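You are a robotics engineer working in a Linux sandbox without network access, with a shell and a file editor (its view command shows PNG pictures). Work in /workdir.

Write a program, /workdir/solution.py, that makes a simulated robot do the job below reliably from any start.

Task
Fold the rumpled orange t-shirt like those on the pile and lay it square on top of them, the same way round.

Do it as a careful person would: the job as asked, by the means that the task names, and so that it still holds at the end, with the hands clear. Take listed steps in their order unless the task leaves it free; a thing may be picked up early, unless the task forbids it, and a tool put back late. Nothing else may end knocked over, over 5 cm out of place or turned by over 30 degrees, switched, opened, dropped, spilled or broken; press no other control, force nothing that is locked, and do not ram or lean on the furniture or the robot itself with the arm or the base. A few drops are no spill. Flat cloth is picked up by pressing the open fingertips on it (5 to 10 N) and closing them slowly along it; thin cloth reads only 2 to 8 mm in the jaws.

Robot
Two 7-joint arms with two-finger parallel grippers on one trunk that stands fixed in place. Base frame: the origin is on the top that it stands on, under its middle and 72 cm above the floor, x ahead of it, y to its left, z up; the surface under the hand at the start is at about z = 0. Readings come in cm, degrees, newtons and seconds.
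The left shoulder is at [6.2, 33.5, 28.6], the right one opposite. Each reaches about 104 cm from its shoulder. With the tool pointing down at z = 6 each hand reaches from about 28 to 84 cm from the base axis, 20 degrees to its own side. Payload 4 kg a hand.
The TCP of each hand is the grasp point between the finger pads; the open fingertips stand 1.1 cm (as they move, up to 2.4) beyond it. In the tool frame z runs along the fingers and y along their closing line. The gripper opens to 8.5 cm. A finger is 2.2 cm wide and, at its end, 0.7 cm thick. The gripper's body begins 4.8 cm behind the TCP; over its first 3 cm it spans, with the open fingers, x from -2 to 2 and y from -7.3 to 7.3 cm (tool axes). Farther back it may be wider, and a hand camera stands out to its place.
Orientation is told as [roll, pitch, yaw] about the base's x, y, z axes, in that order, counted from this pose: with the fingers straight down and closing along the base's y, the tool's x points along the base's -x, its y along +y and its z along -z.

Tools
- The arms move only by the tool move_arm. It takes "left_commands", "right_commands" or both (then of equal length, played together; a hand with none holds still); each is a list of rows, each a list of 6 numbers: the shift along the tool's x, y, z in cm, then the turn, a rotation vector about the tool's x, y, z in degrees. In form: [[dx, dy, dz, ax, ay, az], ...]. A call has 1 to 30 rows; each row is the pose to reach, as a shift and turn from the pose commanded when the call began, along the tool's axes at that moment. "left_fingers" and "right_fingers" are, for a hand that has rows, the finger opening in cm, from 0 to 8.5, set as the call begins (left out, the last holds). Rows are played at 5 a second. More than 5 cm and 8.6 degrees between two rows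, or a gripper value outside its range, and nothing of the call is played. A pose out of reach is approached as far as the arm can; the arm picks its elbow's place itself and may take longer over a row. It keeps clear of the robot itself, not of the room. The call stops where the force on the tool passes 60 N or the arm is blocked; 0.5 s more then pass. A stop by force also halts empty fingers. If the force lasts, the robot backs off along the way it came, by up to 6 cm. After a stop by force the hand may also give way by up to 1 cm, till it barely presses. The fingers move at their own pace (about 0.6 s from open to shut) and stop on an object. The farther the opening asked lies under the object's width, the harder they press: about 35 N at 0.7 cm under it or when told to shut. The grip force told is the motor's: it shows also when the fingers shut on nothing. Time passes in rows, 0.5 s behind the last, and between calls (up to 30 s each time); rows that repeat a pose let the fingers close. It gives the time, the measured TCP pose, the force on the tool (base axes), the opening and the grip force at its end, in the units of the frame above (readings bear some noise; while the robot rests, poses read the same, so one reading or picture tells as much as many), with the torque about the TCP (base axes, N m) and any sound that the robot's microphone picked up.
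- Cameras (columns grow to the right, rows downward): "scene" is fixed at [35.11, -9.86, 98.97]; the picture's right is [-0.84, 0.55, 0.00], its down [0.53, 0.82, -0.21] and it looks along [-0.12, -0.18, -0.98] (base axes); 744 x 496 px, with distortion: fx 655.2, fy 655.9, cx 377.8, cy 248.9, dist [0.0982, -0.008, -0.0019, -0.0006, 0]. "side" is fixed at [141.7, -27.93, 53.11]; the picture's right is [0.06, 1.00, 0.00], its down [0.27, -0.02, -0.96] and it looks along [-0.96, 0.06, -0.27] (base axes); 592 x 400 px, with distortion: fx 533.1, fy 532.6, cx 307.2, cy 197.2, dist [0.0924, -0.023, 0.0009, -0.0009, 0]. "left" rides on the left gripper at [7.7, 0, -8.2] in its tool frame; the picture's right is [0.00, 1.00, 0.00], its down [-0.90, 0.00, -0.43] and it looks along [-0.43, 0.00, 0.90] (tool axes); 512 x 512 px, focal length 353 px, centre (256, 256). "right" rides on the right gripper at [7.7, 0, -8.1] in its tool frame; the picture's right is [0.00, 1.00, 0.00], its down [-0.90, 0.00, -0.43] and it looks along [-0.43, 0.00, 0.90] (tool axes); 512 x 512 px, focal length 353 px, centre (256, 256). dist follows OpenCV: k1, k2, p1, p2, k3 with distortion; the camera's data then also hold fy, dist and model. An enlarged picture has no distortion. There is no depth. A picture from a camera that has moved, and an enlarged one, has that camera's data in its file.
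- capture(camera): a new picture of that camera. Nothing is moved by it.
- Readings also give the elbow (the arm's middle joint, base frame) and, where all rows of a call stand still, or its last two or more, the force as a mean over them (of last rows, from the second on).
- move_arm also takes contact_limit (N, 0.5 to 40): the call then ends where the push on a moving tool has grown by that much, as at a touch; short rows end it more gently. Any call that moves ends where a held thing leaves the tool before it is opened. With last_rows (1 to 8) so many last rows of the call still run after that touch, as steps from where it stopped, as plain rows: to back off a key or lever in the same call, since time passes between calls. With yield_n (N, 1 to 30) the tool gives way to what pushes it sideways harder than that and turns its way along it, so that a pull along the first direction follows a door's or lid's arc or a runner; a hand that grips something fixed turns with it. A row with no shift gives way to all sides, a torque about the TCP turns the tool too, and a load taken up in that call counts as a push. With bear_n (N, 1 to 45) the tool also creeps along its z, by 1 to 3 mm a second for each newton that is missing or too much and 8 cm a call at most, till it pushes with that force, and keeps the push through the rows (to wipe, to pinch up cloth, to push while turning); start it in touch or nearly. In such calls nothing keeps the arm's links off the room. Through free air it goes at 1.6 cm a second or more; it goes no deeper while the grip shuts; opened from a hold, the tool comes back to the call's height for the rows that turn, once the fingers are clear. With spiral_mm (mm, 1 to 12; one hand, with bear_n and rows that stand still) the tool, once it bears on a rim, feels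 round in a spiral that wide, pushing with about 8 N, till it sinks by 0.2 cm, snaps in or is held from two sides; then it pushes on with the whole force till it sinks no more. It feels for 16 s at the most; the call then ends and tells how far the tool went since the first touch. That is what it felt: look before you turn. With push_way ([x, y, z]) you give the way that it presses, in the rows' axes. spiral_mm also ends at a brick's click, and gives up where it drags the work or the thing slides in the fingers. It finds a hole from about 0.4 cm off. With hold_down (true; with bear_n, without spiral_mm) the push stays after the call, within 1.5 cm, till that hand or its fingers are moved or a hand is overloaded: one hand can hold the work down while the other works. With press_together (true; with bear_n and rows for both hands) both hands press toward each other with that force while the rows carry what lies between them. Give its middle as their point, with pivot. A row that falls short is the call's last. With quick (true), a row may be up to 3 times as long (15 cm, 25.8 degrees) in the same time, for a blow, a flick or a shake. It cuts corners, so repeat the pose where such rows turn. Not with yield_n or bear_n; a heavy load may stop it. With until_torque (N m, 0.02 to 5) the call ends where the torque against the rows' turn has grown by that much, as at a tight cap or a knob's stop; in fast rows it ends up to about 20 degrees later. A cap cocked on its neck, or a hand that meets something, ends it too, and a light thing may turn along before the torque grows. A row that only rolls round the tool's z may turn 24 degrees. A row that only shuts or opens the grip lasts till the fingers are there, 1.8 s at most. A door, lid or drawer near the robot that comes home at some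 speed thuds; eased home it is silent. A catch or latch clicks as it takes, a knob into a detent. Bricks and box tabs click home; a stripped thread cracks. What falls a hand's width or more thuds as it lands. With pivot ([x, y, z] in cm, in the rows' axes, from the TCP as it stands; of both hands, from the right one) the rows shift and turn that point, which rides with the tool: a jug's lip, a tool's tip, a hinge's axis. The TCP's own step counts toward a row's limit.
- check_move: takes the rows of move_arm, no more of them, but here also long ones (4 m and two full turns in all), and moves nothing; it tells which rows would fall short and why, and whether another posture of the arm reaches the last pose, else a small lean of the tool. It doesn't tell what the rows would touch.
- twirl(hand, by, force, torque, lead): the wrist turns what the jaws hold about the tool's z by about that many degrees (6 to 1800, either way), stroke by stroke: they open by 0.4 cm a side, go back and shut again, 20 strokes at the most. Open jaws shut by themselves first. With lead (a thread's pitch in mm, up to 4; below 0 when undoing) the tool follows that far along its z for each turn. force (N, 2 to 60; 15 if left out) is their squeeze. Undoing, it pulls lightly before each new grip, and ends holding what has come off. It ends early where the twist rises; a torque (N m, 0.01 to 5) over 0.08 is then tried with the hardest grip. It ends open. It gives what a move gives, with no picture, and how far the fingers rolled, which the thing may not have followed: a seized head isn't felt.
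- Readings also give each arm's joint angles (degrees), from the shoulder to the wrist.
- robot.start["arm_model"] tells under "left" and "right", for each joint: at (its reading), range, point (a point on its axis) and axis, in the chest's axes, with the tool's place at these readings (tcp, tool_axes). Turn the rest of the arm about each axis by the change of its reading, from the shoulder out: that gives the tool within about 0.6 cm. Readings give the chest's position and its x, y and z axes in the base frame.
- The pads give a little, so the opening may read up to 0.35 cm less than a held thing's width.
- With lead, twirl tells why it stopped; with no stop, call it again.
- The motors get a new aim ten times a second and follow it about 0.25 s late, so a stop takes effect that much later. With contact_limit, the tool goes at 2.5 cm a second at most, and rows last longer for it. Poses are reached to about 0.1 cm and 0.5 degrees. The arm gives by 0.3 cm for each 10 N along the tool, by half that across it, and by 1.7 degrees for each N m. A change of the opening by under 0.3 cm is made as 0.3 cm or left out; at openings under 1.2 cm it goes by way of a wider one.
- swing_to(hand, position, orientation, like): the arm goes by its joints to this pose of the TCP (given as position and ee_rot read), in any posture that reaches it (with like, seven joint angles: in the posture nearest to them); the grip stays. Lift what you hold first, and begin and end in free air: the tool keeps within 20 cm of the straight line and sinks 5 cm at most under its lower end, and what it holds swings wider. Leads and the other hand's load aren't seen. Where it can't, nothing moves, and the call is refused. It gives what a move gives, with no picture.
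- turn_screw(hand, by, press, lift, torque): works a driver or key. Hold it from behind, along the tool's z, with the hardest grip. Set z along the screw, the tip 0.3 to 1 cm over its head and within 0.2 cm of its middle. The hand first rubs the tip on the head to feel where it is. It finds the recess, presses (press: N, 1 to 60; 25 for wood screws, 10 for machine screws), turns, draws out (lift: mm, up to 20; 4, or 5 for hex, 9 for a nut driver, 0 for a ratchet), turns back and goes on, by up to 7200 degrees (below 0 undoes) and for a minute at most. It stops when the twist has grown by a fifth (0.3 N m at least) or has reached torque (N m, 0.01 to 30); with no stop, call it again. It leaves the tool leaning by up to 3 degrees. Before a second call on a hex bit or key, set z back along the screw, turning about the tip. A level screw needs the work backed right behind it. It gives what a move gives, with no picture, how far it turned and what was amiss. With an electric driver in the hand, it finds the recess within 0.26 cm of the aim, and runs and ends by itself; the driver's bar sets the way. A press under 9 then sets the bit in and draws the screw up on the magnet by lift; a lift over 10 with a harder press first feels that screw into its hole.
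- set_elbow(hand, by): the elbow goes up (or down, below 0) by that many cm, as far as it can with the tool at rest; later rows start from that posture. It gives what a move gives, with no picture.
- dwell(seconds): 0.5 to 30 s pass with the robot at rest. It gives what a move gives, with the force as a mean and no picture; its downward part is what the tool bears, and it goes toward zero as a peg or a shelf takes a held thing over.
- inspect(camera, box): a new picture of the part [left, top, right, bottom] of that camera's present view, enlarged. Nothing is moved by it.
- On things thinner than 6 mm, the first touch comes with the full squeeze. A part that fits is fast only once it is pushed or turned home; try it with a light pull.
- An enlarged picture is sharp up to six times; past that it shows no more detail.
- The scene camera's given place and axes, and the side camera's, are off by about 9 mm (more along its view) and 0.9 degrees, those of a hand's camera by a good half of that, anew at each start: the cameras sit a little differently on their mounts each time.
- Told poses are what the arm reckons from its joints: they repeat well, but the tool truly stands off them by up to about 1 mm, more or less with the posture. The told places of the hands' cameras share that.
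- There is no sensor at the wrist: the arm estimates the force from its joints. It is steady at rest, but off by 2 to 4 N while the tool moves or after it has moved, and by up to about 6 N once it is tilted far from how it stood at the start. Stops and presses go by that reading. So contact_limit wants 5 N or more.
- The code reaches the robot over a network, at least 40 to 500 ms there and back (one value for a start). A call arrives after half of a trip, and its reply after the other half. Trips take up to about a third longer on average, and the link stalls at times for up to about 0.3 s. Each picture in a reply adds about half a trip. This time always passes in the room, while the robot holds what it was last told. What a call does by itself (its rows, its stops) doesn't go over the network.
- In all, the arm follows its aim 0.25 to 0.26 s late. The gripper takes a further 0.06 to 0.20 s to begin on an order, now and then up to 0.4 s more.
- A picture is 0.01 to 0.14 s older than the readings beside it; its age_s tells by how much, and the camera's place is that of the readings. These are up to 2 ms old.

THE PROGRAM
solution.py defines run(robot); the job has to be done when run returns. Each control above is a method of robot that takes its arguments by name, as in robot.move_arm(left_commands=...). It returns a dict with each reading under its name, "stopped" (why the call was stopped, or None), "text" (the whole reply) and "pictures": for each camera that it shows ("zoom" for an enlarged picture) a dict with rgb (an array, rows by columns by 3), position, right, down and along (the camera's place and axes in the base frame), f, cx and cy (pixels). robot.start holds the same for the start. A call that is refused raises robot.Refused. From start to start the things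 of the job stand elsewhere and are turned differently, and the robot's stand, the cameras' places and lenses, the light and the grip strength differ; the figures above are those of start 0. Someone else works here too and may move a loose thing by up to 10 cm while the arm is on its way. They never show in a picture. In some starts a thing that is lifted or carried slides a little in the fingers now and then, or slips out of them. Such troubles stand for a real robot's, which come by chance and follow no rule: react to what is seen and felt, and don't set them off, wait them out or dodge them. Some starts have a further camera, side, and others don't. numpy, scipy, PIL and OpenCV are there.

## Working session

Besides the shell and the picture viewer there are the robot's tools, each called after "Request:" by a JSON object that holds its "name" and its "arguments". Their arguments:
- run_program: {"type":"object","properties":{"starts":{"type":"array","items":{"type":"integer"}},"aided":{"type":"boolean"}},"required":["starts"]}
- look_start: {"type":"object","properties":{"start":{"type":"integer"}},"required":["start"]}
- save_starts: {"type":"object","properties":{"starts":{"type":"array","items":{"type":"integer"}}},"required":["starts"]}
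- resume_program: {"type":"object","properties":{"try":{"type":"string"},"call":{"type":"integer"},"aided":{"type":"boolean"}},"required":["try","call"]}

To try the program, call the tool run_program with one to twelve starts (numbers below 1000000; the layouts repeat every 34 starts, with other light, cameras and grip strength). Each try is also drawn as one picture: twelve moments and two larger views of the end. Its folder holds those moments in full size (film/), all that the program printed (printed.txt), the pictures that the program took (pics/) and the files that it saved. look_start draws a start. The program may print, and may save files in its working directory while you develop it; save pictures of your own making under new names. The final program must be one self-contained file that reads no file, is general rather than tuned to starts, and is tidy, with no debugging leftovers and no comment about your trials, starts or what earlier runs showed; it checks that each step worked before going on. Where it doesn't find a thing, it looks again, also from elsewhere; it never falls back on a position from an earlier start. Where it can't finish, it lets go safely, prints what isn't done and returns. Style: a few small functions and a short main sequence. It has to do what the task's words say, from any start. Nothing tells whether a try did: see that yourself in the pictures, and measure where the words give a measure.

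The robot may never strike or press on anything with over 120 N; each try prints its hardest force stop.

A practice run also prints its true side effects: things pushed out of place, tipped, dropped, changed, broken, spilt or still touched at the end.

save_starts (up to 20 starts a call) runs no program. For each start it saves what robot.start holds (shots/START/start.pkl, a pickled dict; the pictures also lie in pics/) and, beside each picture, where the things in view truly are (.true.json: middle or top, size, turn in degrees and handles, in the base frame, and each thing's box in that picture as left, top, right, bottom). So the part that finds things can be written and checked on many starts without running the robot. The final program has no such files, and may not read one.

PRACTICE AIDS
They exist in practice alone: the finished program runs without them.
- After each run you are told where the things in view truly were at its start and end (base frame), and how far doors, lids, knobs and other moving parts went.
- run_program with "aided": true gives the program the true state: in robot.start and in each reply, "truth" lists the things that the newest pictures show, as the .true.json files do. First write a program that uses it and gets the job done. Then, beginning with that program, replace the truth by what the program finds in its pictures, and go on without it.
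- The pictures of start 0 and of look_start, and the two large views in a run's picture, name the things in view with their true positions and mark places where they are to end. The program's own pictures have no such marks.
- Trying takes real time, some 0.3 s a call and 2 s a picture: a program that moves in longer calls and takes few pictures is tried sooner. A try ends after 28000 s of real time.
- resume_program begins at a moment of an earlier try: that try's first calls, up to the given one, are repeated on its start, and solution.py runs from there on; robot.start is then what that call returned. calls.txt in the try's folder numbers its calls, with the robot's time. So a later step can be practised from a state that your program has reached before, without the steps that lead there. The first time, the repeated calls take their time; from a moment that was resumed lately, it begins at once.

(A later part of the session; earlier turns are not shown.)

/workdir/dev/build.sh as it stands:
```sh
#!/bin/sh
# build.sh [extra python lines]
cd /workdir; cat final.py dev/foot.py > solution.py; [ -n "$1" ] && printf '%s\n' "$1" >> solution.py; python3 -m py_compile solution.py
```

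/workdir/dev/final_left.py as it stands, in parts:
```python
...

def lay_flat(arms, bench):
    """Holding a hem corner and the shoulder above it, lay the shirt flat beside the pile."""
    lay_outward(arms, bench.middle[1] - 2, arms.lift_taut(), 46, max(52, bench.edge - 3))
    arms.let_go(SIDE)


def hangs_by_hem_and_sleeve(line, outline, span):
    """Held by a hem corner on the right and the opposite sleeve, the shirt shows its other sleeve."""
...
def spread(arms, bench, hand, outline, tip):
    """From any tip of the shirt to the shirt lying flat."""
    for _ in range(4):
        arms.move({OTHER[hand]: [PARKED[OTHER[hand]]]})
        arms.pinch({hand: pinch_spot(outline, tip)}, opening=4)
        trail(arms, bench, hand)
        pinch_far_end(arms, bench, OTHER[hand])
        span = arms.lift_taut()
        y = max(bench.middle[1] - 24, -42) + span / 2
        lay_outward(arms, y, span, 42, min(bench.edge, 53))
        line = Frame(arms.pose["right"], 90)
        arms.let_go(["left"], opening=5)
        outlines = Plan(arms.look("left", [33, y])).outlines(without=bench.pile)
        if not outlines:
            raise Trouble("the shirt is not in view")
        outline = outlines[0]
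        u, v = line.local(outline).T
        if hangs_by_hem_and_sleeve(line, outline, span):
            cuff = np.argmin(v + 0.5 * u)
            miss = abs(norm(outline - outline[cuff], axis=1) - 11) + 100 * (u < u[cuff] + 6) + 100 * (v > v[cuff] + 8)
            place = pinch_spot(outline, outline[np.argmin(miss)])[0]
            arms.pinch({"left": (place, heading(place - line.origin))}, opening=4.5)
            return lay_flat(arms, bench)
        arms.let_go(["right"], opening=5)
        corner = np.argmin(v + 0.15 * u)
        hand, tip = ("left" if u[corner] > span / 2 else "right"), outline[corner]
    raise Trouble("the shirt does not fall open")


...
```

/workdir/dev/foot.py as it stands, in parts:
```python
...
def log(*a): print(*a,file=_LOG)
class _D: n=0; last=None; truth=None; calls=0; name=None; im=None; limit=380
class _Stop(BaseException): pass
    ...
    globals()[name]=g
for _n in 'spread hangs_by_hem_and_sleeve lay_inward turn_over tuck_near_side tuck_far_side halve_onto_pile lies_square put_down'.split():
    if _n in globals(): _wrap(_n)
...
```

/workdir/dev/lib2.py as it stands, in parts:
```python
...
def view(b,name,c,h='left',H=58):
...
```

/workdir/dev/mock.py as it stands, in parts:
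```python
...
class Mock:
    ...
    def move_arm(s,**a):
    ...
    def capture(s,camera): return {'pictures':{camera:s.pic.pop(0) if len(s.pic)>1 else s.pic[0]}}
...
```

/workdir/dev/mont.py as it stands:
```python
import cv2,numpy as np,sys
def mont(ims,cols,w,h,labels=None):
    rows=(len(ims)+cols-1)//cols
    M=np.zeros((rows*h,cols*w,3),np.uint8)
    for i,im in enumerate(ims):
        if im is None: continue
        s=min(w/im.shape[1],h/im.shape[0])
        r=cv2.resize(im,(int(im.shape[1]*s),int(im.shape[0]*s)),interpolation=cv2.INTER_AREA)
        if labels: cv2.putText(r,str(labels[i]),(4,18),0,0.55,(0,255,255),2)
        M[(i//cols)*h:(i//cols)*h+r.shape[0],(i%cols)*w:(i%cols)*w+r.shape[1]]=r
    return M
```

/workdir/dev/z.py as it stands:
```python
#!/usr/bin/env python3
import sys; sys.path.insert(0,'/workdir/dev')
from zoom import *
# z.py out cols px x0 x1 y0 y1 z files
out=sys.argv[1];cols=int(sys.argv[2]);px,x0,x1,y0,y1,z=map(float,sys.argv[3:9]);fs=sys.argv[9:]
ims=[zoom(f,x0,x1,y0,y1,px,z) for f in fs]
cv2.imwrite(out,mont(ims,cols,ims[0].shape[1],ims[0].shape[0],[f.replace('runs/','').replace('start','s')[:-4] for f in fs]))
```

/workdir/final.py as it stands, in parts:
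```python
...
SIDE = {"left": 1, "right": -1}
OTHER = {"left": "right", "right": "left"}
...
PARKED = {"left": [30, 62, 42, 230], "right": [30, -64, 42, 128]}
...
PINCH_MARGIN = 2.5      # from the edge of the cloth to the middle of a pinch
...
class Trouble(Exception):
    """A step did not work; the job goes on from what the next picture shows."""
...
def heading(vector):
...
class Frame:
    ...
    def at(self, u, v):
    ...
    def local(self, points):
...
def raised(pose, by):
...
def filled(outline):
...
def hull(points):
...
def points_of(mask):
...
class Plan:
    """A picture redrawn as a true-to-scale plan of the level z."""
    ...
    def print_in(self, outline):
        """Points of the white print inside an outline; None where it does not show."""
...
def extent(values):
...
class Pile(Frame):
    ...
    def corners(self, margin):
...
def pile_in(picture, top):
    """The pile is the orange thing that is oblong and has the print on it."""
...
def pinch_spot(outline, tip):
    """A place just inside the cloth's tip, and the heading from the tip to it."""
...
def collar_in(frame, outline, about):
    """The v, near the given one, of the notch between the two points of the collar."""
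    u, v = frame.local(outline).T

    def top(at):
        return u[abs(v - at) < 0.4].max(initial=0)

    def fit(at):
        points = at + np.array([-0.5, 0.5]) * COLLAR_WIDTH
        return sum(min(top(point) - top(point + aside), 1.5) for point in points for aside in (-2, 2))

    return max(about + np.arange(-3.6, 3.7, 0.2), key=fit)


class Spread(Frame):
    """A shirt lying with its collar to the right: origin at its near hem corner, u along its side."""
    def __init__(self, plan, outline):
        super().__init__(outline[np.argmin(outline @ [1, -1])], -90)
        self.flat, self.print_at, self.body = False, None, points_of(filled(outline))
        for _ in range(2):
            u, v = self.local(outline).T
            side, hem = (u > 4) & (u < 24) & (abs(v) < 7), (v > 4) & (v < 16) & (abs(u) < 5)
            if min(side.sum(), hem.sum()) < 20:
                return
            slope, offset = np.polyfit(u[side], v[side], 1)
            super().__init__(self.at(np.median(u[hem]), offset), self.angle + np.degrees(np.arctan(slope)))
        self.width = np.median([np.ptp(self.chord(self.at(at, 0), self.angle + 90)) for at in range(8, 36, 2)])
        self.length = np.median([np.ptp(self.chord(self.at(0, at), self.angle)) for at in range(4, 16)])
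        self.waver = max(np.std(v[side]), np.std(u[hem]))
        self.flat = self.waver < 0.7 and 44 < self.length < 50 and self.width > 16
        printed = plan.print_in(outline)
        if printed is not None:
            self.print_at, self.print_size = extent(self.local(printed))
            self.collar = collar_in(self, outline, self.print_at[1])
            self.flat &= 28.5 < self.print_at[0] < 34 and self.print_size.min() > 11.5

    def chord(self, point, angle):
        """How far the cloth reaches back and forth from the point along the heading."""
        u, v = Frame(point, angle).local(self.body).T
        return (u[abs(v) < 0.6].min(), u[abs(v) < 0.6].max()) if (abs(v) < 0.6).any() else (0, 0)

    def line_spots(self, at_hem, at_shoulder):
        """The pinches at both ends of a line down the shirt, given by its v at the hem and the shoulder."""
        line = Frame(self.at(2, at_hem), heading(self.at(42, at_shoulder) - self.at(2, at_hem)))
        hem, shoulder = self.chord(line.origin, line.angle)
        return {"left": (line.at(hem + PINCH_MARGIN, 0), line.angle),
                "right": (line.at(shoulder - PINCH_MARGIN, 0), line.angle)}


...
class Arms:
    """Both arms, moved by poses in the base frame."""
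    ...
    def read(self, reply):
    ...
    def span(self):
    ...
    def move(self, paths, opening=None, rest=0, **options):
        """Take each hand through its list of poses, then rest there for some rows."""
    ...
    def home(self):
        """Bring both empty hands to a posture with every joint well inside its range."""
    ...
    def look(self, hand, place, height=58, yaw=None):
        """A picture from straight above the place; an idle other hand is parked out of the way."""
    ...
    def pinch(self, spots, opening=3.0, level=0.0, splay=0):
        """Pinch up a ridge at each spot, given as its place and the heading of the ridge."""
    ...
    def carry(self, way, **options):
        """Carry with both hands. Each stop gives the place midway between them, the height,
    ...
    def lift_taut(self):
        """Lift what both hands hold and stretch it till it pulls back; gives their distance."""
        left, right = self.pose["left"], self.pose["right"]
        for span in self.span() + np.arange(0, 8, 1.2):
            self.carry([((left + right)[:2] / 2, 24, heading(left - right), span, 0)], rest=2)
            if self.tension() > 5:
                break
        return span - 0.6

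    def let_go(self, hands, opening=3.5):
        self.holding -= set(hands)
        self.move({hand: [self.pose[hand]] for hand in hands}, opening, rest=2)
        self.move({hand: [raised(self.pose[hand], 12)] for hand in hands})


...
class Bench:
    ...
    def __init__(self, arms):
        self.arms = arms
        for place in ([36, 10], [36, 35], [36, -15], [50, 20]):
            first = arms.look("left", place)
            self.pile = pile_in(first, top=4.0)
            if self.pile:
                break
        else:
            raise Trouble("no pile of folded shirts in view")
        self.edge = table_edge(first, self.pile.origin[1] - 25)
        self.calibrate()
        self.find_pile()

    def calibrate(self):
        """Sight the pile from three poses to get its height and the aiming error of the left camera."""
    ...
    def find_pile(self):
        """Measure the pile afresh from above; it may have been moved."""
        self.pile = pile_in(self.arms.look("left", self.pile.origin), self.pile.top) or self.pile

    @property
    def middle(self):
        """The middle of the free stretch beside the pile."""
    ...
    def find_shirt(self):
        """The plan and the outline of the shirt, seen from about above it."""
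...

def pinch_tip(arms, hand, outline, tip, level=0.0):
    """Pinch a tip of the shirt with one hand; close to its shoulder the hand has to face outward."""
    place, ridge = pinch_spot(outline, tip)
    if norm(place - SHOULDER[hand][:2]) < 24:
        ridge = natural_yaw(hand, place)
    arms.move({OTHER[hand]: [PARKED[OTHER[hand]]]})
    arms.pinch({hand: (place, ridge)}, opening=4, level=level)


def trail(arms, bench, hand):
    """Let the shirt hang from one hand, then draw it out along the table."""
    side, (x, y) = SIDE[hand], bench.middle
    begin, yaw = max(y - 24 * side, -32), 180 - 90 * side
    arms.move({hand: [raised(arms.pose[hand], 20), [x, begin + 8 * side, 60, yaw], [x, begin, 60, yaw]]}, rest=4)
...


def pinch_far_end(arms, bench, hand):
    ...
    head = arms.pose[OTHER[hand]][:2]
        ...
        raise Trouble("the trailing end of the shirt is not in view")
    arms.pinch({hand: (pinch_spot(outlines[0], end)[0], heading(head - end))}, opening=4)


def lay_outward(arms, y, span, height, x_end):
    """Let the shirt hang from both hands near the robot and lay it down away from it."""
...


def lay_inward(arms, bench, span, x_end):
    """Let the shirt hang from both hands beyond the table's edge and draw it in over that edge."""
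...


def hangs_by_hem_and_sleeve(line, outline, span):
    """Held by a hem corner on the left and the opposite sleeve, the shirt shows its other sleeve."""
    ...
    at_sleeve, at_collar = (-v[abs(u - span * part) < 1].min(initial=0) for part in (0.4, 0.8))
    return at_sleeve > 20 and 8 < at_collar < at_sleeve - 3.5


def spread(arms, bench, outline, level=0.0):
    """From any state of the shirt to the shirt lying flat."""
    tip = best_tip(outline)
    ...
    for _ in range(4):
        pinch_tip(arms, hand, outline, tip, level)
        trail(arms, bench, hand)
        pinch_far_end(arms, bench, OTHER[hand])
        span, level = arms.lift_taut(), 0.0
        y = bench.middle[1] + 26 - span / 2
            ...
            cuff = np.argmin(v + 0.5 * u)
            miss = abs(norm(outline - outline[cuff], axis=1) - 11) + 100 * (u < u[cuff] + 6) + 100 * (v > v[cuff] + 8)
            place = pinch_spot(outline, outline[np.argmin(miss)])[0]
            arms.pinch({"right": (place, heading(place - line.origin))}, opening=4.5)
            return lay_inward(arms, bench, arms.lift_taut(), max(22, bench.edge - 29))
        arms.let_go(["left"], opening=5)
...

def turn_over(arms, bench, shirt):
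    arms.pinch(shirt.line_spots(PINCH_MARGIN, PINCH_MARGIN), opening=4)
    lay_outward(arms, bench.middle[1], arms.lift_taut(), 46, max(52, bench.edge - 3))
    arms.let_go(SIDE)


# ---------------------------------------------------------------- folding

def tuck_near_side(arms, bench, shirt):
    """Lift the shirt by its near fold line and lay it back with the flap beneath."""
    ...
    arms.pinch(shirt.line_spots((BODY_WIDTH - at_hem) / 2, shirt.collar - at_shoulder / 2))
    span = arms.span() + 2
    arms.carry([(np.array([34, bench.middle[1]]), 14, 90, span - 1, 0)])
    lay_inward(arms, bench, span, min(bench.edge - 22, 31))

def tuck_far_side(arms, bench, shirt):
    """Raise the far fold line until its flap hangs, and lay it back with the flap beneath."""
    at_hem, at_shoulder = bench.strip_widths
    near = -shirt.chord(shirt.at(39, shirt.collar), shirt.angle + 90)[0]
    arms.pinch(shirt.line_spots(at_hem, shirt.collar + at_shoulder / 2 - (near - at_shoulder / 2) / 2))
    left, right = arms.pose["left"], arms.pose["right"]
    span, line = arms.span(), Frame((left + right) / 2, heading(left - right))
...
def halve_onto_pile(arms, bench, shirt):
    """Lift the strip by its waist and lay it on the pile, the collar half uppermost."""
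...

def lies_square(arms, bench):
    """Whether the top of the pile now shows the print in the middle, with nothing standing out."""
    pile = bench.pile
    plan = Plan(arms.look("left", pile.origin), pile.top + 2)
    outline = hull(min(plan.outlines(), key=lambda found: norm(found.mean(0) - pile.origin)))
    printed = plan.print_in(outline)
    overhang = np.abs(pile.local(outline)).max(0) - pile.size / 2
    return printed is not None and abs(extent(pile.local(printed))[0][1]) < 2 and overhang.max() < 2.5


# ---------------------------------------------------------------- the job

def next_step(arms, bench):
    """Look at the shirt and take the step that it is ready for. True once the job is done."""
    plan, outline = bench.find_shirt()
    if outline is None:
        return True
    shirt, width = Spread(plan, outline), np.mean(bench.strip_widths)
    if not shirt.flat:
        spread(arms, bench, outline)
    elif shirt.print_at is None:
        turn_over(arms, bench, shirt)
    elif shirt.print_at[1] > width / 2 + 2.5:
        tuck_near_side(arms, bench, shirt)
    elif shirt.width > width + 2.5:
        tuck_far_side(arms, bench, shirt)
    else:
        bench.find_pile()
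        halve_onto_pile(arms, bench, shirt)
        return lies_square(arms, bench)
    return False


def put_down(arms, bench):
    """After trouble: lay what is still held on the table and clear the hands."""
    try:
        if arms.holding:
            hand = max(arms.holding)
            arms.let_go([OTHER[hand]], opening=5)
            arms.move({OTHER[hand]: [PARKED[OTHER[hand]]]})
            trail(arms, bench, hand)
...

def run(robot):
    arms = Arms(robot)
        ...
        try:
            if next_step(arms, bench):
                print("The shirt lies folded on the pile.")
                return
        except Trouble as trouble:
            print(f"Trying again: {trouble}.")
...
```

View /workdir/dev/v.png

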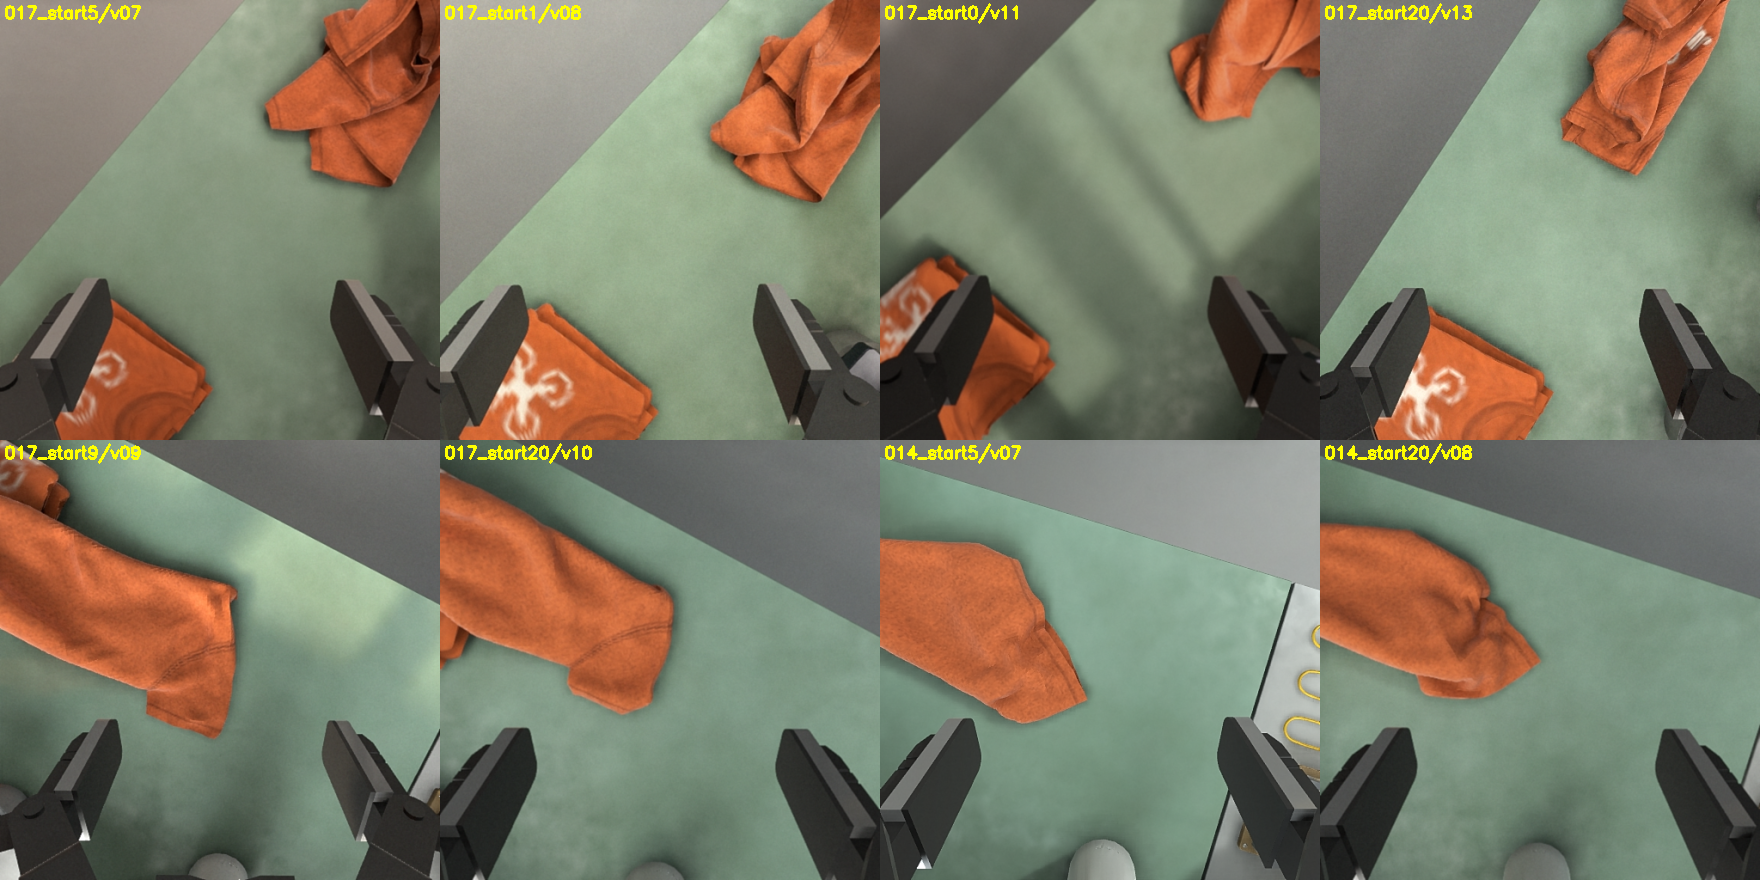

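```bash
cd /workdir
grep -m1 -B2 "^PINCH" runs/017_start1/log.txt | cut -c1-120
cat > dev/x3.py <<'E'
_D.limit=999
def _run(robot):
    arms=Arms(robot); arms.holding={'right'}; x=33.5
    for begin,way in ((24,[(68,36)]),(24,[(40,46),(68,28)]),(24,[(30,45),(52,30),(68,30)])):
        arms.move({'left':[PARKED['left']]})
        arms.move({'right':[raised(arms.pose['right'],14),[x,begin-20,58,270],[x,begin,58,270]]},rest=4)
        arms.move({'right':[[x,begin-a,z,270] for a,z in way]})
        arms.look('left',arms.pose['right'][:2]+[0,32],height=44)
        cv2.imwrite('side%d.png'%_D.n,robot.capture(camera='side')['pictures']['side']['rgb'][...,::-1])
E
dev/build.sh "$(cat dev/x3.py)"; grep -n . runs/017_start1/calls.txt | sed -n 20,24p | cut -c1-100
```

```text
    21 r [19.6 -3.5  2.6] F [1.7, 0.9, 9.9] w 0.4 n 3 t52 r39 [ 53  35 -16 129  33  18   7] 
    22 r [19.5 -3.7  3.4] F [0.5, -1.8, -1.0] w 0.4 n 1 t53 r20 [ 51  34 -19 129  31  20   9] 
PINCH {'right': ([19.7, -3.8], -74, 0.4)} span 76.8
20:20 50.8 s move_arm
21:21 52.5 s move_arm
22:22 53.3 s move_arm
23:23 58.6 s move_arm
24:24 62.8 s move_arm
```

Request:
{"name": "resume_program", "arguments": {"try": "017_start1", "call": 22, "aided": true}}

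```text
start 1: the program ran to its end; ended at 108 s after 18 calls; force stops 0; side effects: club tee is still touched; picture: runs/018_start1/film.png
truly, at the start (base frame, cm): orange t-shirt middle [20.8, -14.1, 3.3], its own corners (two of the hem, then the upper outer ends) [[24.6, -10.6, 3.5], [24.8, -13.1, 0.1], [19.0, -17.7, 0.1], [21.8, -2.1, 1.1]], the middle of its top edge [14.9, -11.7, 0.2], 17% lying open
truly, at the end (base frame, cm): orange t-shirt middle [32.0, -35.1, 8.2], its own corners (two of the hem, then the upper outer ends) [[41.3, -38.6, 0.7], [26.6, -14.2, 0.2], [34.7, -19.4, 1.0], [33.7, -43.4, 26.9]], the middle of its top edge [28.6, -37.2, 9.4], 26% lying open
```

```bash
cd /workdir; grep '^LOOK' runs/018_start1/log.txt | cut -c1-170; python3 - <<'E'
import pickle,cv2,sys
sys.path.insert(0,'dev')
from mont import mont
d='runs/018_start1/'
ims=[pickle.load(open(f'{d}v0{k}.pkl','rb'))[0]['rgb'][...,::-1].copy() for k in(1,2,3)]+[cv2.imread(f'{d}side{k}.png') for k in(1,2,3)]
cv2.imwrite('dev/v.png',mont(ims,3,520,400,list('123123')))
E
```

```text
LOOK v01 call 5 left [ 33.7 -11.9] 44 ([[39.9, -42.1, 1.6], [30.9, -24.4, 1.1], [36.7, -28.3, 1.4], [34.1, -43.4, 33.0]], [26.6, -40.7, 14.7], 0.2, 36.7) None
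LOOK v02 call 11 left [ 33.6 -12.1] 44 ([[39.1, -31.7, 0.6], [27.8, -11.8, 1.0], [36.5, -15.3, 1.6], [34.1, -43.5, 25.2]], [27.9, -35.5, 9.1], 0.25, 28.8) None
LOOK v03 call 17 left [ 33.3 -12. ] 44 ([[41.3, -38.6, 0.7], [26.6, -14.2, 0.2], [34.7, -19.4, 1.0], [33.7, -43.4, 26.9]], [28.6, -37.2, 9.4], 0.26, 30.5) None
```

View /workdir/dev/v.png

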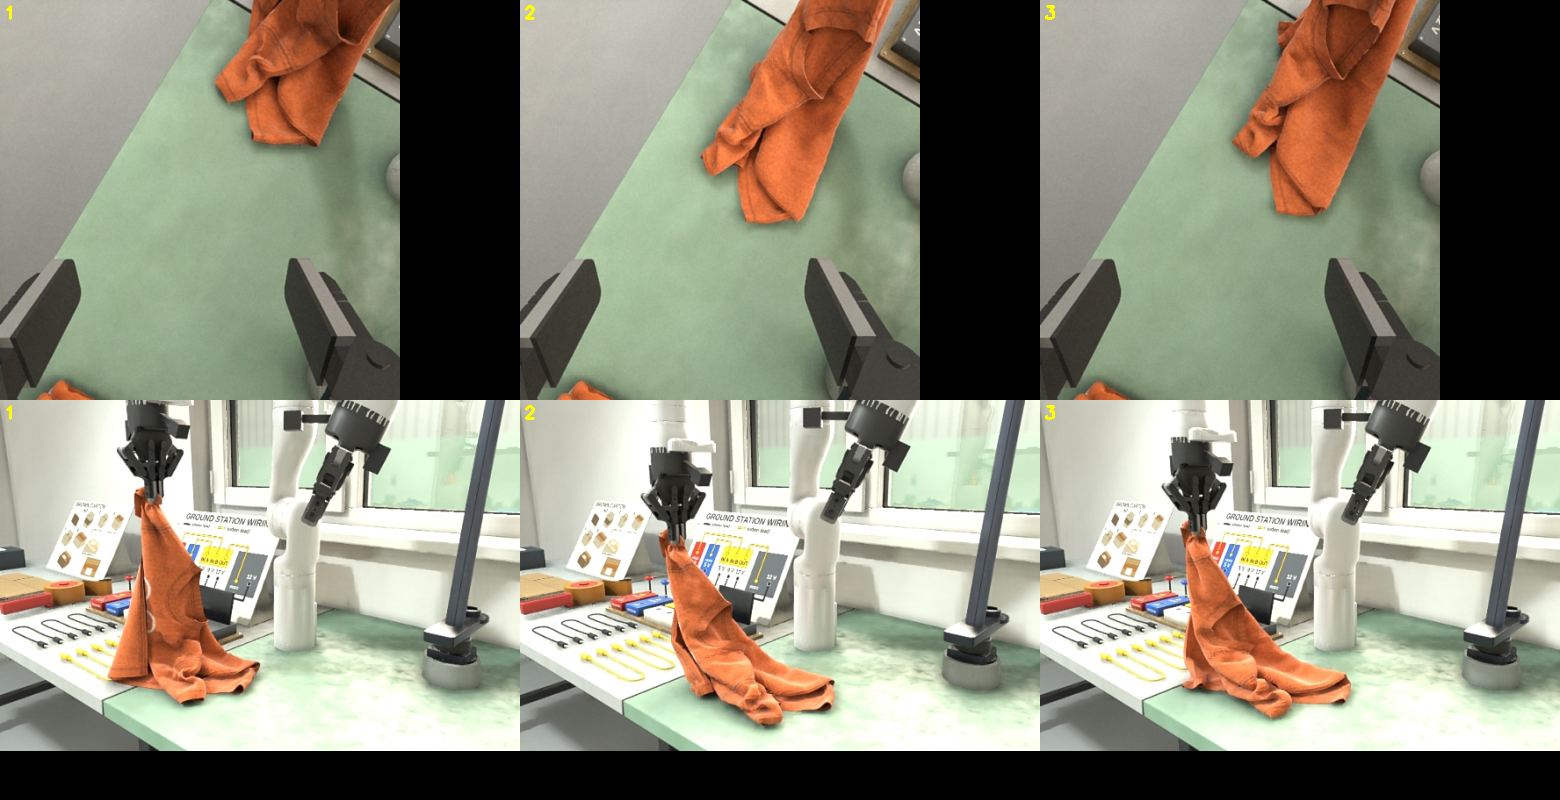

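```bash
cd /workdir && python3 dev/z.py dev/v1.png 2 0.1 12 62 -52 22 0.4 runs/017_start9/v10.pkl runs/017_start9/v11.pkl runs/017_start20/v11.pkl runs/017_start20/v12.pkl
```

```text
(no output)
```

View /workdir/dev/v1.png

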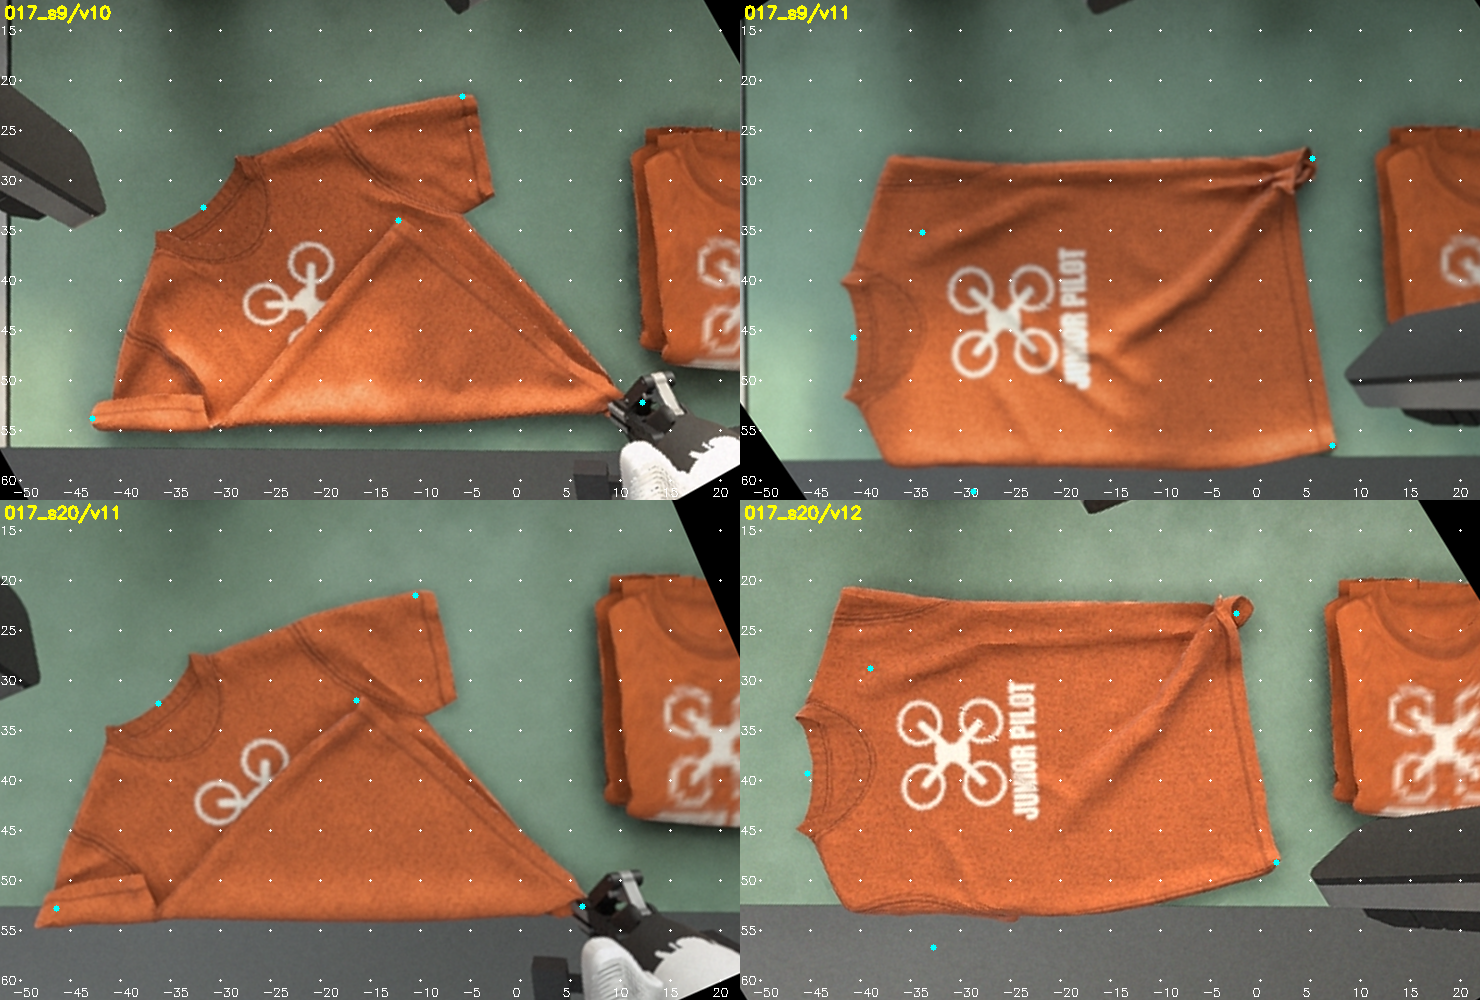

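```bash
cd /workdir && for k in 1 5 9 20; do grep -A10 'STEP tuck_near' runs/014_start$k/log.txt | grep -E ' r |PINCH' | sed -n '2p;5p' | cut -c1-140; done; grep -h -B1 -A3 'STEP turn_over' runs/014_start*/log.txt | head -8 | cut -c1-200
```

```text
    46 r [ 23.  -25.5   2.8] F [2.7, 0.8, 11.4] w 2.96 n 9 t120 r20 [ 31  37 -18 140  48  31 -12] 
PINCH {'left': ([27.6, 14.8], 84, 0.4), 'right': ([23.1, -25.1], 84, 0.29)} span 40.4
    44 r [ 22.5 -32.6   2.7] F [-1.0, 1.7, 11.4] w 3.01 n 9 t118 r18 [ 36  46 -14 141  55  40 -19] 
PINCH {'left': ([24.2, 8.5], 88, 0.45), 'right': ([22.5, -31.7], 88, 0.35)} span 41.2
    54 r [ 24.5 -36.6   2.8] F [1.2, -1.2, 6.8] w 3.04 n 9 t170 r17 [-40  42  15 142 -57  39  14] 
PINCH {'left': ([29.4, -0.8], 82, 0.46), 'right': ([24.5, -37.2], 82, 0.3)} span 36.0
    69 r [ 23.1 -38.9   2.8] F [1.3, -2.7, 9.8] w 3.0 n 9 t184 r19 [-43  39  14 142 -53  36  13] 
PINCH {'left': ([27.2, -0.0], 84, 0.36), 'right': ([22.8, -39.4], 84, 0.36)} span 39.0
```

```bash
cd /workdir
python3 - <<'E'
s=open('final.py').read()
def rep(a,b,n=1):
    global s
    assert s.count(a)==n,(s.count(a),a)
    s=s.replace(a,b)
def between(a,b,new):
    global s
    i=s.index(a); j=s.index(b,i); s=s[:i]+new+s[j:]
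rep('''about + np.arange(-3.6, 3.7, 0.2)''','''about + np.arange(-5, 5, 0.2)''')
rep('''self.flat, self.print_at, self.body = False, None, points_of(filled(outline))''','''self.body, self.flat, self.smooth = points_of(filled(outline)), False, False''')
between('        self.flat = self.waver < 0.7','    def chord(','''        self.flat = self.waver < 1 and 41 < self.length < 50
        printed = plan.print_in(outline)
        self.print_at, self.print_size = (np.array([0, 16]), np.zeros(2)) if printed is None else extent(self.local(printed))
        self.collar = collar_in(self, outline, self.print_at[1])
        self.smooth = (self.waver < 0.6 and 44.5 < self.length < 50 and 29.3 < self.print_at[0] < 33.5
                       and self.print_size.min() > 11.5)

''')
between('        for span in self.span() + np.arange','    def let_go(','''        span = norm((left - right)[:2]) + max(abs(left[2] - right[2]) - 11, 0)
        for _ in range(10):
            self.carry([((left + right)[:2] / 2, 24, heading(left - right), span, 0)], rest=2)
            tension = self.tension()
            if tension > 4:
                break
            span += 2.5 if tension < 2.3 else 1.2
        return self.span() - max(tension - 4, 0) / 2

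''')
rep('''        self.calibrate()
        self.find_pile()
''','''        self.calibrate()
''')
rep('''        self.pile = pile_in(self.arms.look("left", self.pile.origin), self.pile.top) or self.pile
''','''        found = pile_in(self.arms.look("left", self.pile.origin), self.pile.top)
        if found and abs(found.size - self.pile.size).max() < 1.5:
            self.pile = found
''')
between('    side, (x, y) = SIDE[hand], bench.middle\n    begin','def lay_outward(','''    x, y, yaw = bench.middle[0], bench.pile.origin[1], 180 - 90 * SIDE[hand]
    begin, end = (max(y - 64, -32), y) if hand == "left" else (min(y, 24), y - 66)
    ways = [[(0.15, 60), (0, 60)], [(0.6, 46), (1, 28)]]
    lift, draw = ([[x, begin + (end - begin) * part, z, yaw] for part, z in way] for way in ways)
    arms.move({hand: [raised(arms.pose[hand], 20)] + lift}, rest=4)
    arms.move({hand: draw})


def pinch_far_end(arms, bench, hand):
    """With the hand that is free, take the end of the shirt that trails farthest behind the other."""
    head, behind = arms.pose[OTHER[hand]][:2], np.array([0, SIDE[hand]])
    outlines = Plan(arms.look(hand, head + 35 * behind, height=44)).outlines(without=bench.pile)
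    end = outlines[0][np.argmax(outlines[0] @ behind)] if outlines else head
    if not 17 < (end - head) @ behind < 58:
        raise Trouble("the trailing end of the shirt is not in view")
    arms.pinch({hand: (pinch_spot(outlines[0], end)[0], heading(head - end))}, opening=4)


''')
between('def lay_inward(','def hangs_by_hem','''def lay_flat(arms, bench):
    """Holding a hem corner and the shoulder above it, lay the shirt flat beside the pile."""
    lay_outward(arms, bench.middle[1], arms.lift_taut(), 46, max(52, bench.edge - 3))
    arms.let_go(SIDE)


''')
rep('return at_sleeve > 20 and','return span > 48 and at_sleeve > 20 and')
rep('def spread(arms, bench, outline, level=0.0):','def spread(arms, bench, outline):')
rep('pinch_tip(arms, hand, outline, tip, level)','pinch_tip(arms, hand, outline, tip)')
rep('def pinch_tip(arms, hand, outline, tip, level=0.0):','def pinch_tip(arms, hand, outline, tip):')
rep('opening=4, level=level)','opening=4)')
rep('span, level = arms.lift_taut(), 0.0','span = arms.lift_taut()')
rep('axis=1) - 11) + 100','axis=1) - 13.5) + 100')
rep('return lay_inward(arms, bench, arms.lift_taut(), max(22, bench.edge - 29))','return lay_flat(arms, bench)')
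between('def turn_over(','# ---------------------------------------------------------------- folding','''def turn_over(arms, bench, shirt):
    """Take the shirt by its near side and lay it down again, the other face up."""
    at_shoulder = shirt.collar - min(shirt.near_side_to_collar() - PINCH_MARGIN, 14)
    arms.pinch(shirt.line_spots(PINCH_MARGIN, at_shoulder), opening=4)
    lay_flat(arms, bench)


''')
rep('''    def line_spots(self''','''    def near_side_to_collar(self):
        """How far the cloth reaches from the middle of the collar toward the robot, at the shoulder."""
        return -self.chord(self.at(39, self.collar), self.angle + 90)[0]

    def line_spots(self''')
between('    span = arms.span() + 2\n','def tuck_far_side','''    span, edge, x_end = arms.span(), bench.edge, min(bench.edge - 23, 30)
    way = [(34, 14, 1), (50, 41, 2), (edge + 5, 30, 2), (edge + 5, 9, 2), (edge - 2, 4.5, 2),
           (x_end + 4, 4, 2), (x_end, 3.2, 0.6)]
    arms.carry([(np.array([x, bench.middle[1]]), z, 90, span + stretch, 0) for x, z, stretch in way])
    arms.let_go(SIDE, opening=3)


''')
rep('''    near = -shirt.chord(shirt.at(39, shirt.collar), shirt.angle + 90)[0]
    arms.pinch(shirt.line_spots(at_hem, shirt.collar + at_shoulder / 2 - (near - at_shoulder / 2) / 2))
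''','''    excess = shirt.near_side_to_collar() - at_shoulder / 2
    arms.pinch(shirt.line_spots(at_hem, shirt.collar + (at_shoulder - excess) / 2))
''')
between('def lies_square(','def run(robot)','''def lies_square(arms, bench):
    """Whether the top of the pile shows the whole print in the middle, with nothing standing out."""
    pile = bench.pile
    plan = Plan(arms.look("left", pile.origin), pile.top + 2)
    outline = hull(min(plan.outlines(), key=lambda found: norm(found.mean(0) - pile.origin)))
    printed = plan.print_in(outline)
    if printed is None:
        return False
    (along, across), size = extent(pile.local(printed))
    overhang = np.abs(pile.local(outline)).max(0) - pile.size / 2
    return abs(across) < 2 and -6 < along < -1 and size.min() > 11 and overhang.max() < 2.5


def take_off_pile(arms, bench):
    arms.pinch({"left": (bench.pile.origin, 0)}, opening=5, level=bench.pile.top + 1)
    put_down(arms, bench)


# ---------------------------------------------------------------- the job

def next_step(arms, bench):
    """Look at the shirt and take the step that it is ready for. Gives the outcome once there is one."""
    bench.find_pile()
    plan, outline = bench.find_shirt()
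    if outline is None:
        if lies_square(arms, bench):
            return "Not done: the rumpled shirt is nowhere in view."
        return take_off_pile(arms, bench)
    shirt, width = Spread(plan, outline), np.mean(bench.strip_widths)
    if not shirt.smooth:
        if shirt.flat and shirt.width > 27:
            return turn_over(arms, bench, shirt)
        return spread(arms, bench, outline)
    if shirt.print_at[1] > width / 2 + 2.5:
        return tuck_near_side(arms, bench, shirt)
    if shirt.width > width + 2.5:
        return tuck_far_side(arms, bench, shirt)
    halve_onto_pile(arms, bench, shirt)
    if lies_square(arms, bench):
        return "The shirt lies folded on the pile."
    return take_off_pile(arms, bench)


def put_down(arms, bench):
    """Lay what is still held in the middle of the free stretch, and clear the hands."""
    try:
        if arms.holding:
            hand = max(arms.holding)
            arms.let_go([OTHER[hand]], opening=5)
            arms.move({OTHER[hand]: [PARKED[OTHER[hand]]]})
            way = [[*bench.middle + [0, y * SIDE[hand]], z, 180] for y, z in ((-14, 56), (14, 10))]
            arms.move({hand: [raised(arms.pose[hand], 20)] + way})
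        arms.let_go(SIDE, opening=5)
    except Trouble:
        arms.holding.clear()
        arms.read(arms.robot.move_arm(left_commands=[[0, 0, -2, 0, 0, 0]] * 4, left_fingers=5,
                                      right_commands=[[0, 0, -2, 0, 0, 0]] * 4, right_fingers=5))
        arms.home()


''')
rep('''            if next_step(arms, bench):
                print("The shirt lies folded on the pile.")
                return
''','''            outcome = next_step(arms, bench)
            if outcome:
                print(outcome)
                return
''')
open('final.py','w').write(s)
f=open('dev/foot.py').read()
f=f.replace("lay_inward turn_over","lay_flat take_off_pile turn_over")
f=f.replace("def run(robot):","""_ls=lies_square
def lies_square(*a):
    r=_ls(*a)
    if _D.stop_at_end: raise _Stop()
    return r
def run(robot):""").replace("limit=380","limit=380; stop_at_end=True")
open('dev/foot.py','w').write(f)
E
python3 dev/mock2.py 2>&1 | cut -c1-200 | tail -12; dev/build.sh '_D.limit=290'
```

```text
[26.9 33.3] 48.1
e_flat {'origin': array([24.8, 15.1]), 'angle': np.float64(-94.2), 'flat': np.float64(1.0), 'smooth': np.float64(1.0), 'width': np.float64(25.9), 'length': np.float64(45.3), 'waver': np.float64(0.1), 
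39.599999999999966 {'left': array([52. , 24.8, 16. ]), 'right': array([ 52. , -35.1,  16. ])}
e_flat {'origin': array([24.8, 15.1]), 'angle': np.float64(-94.2), 'flat': np.float64(1.0), 'smooth': np.float64(1.0), 'width': np.float64(25.9), 'length': np.float64(45.3), 'waver': np.float64(0.1), 
21.400000000000006 {'left': array([25.1, 14.8, 15.2]), 'right': array([ 25.1, -25.2,  15.2])}
f_one {'origin': array([24.8, 12.5]), 'angle': np.float64(-90.4), 'flat': np.float64(1.0), 'smooth': np.float64(1.0), 'width': np.float64(24.2), 'length': np.float64(45.9), 'waver': np.float64(0.1), '
19.0 {'left': array([43.9, 10.2, 15.2]), 'right': array([ 45. , -31.6,  15.2])}
g_two {'origin': array([25.9, 13. ]), 'angle': np.float64(-91.5), 'flat': np.float64(1.0), 'smooth': np.float64(1.0), 'width': np.float64(20.2), 'length': np.float64(46.8), 'waver': np.float64(0.2), '
21.400000000000034 {'left': array([35.4, 40. , 20. ]), 'right': array([36. , 27.3, 20. ])}
the trailing end of the shirt is not in view {'left': array([33.1, 33.3, 28. ]), 'right': array([30.9, -4.3, 33.3])}
```

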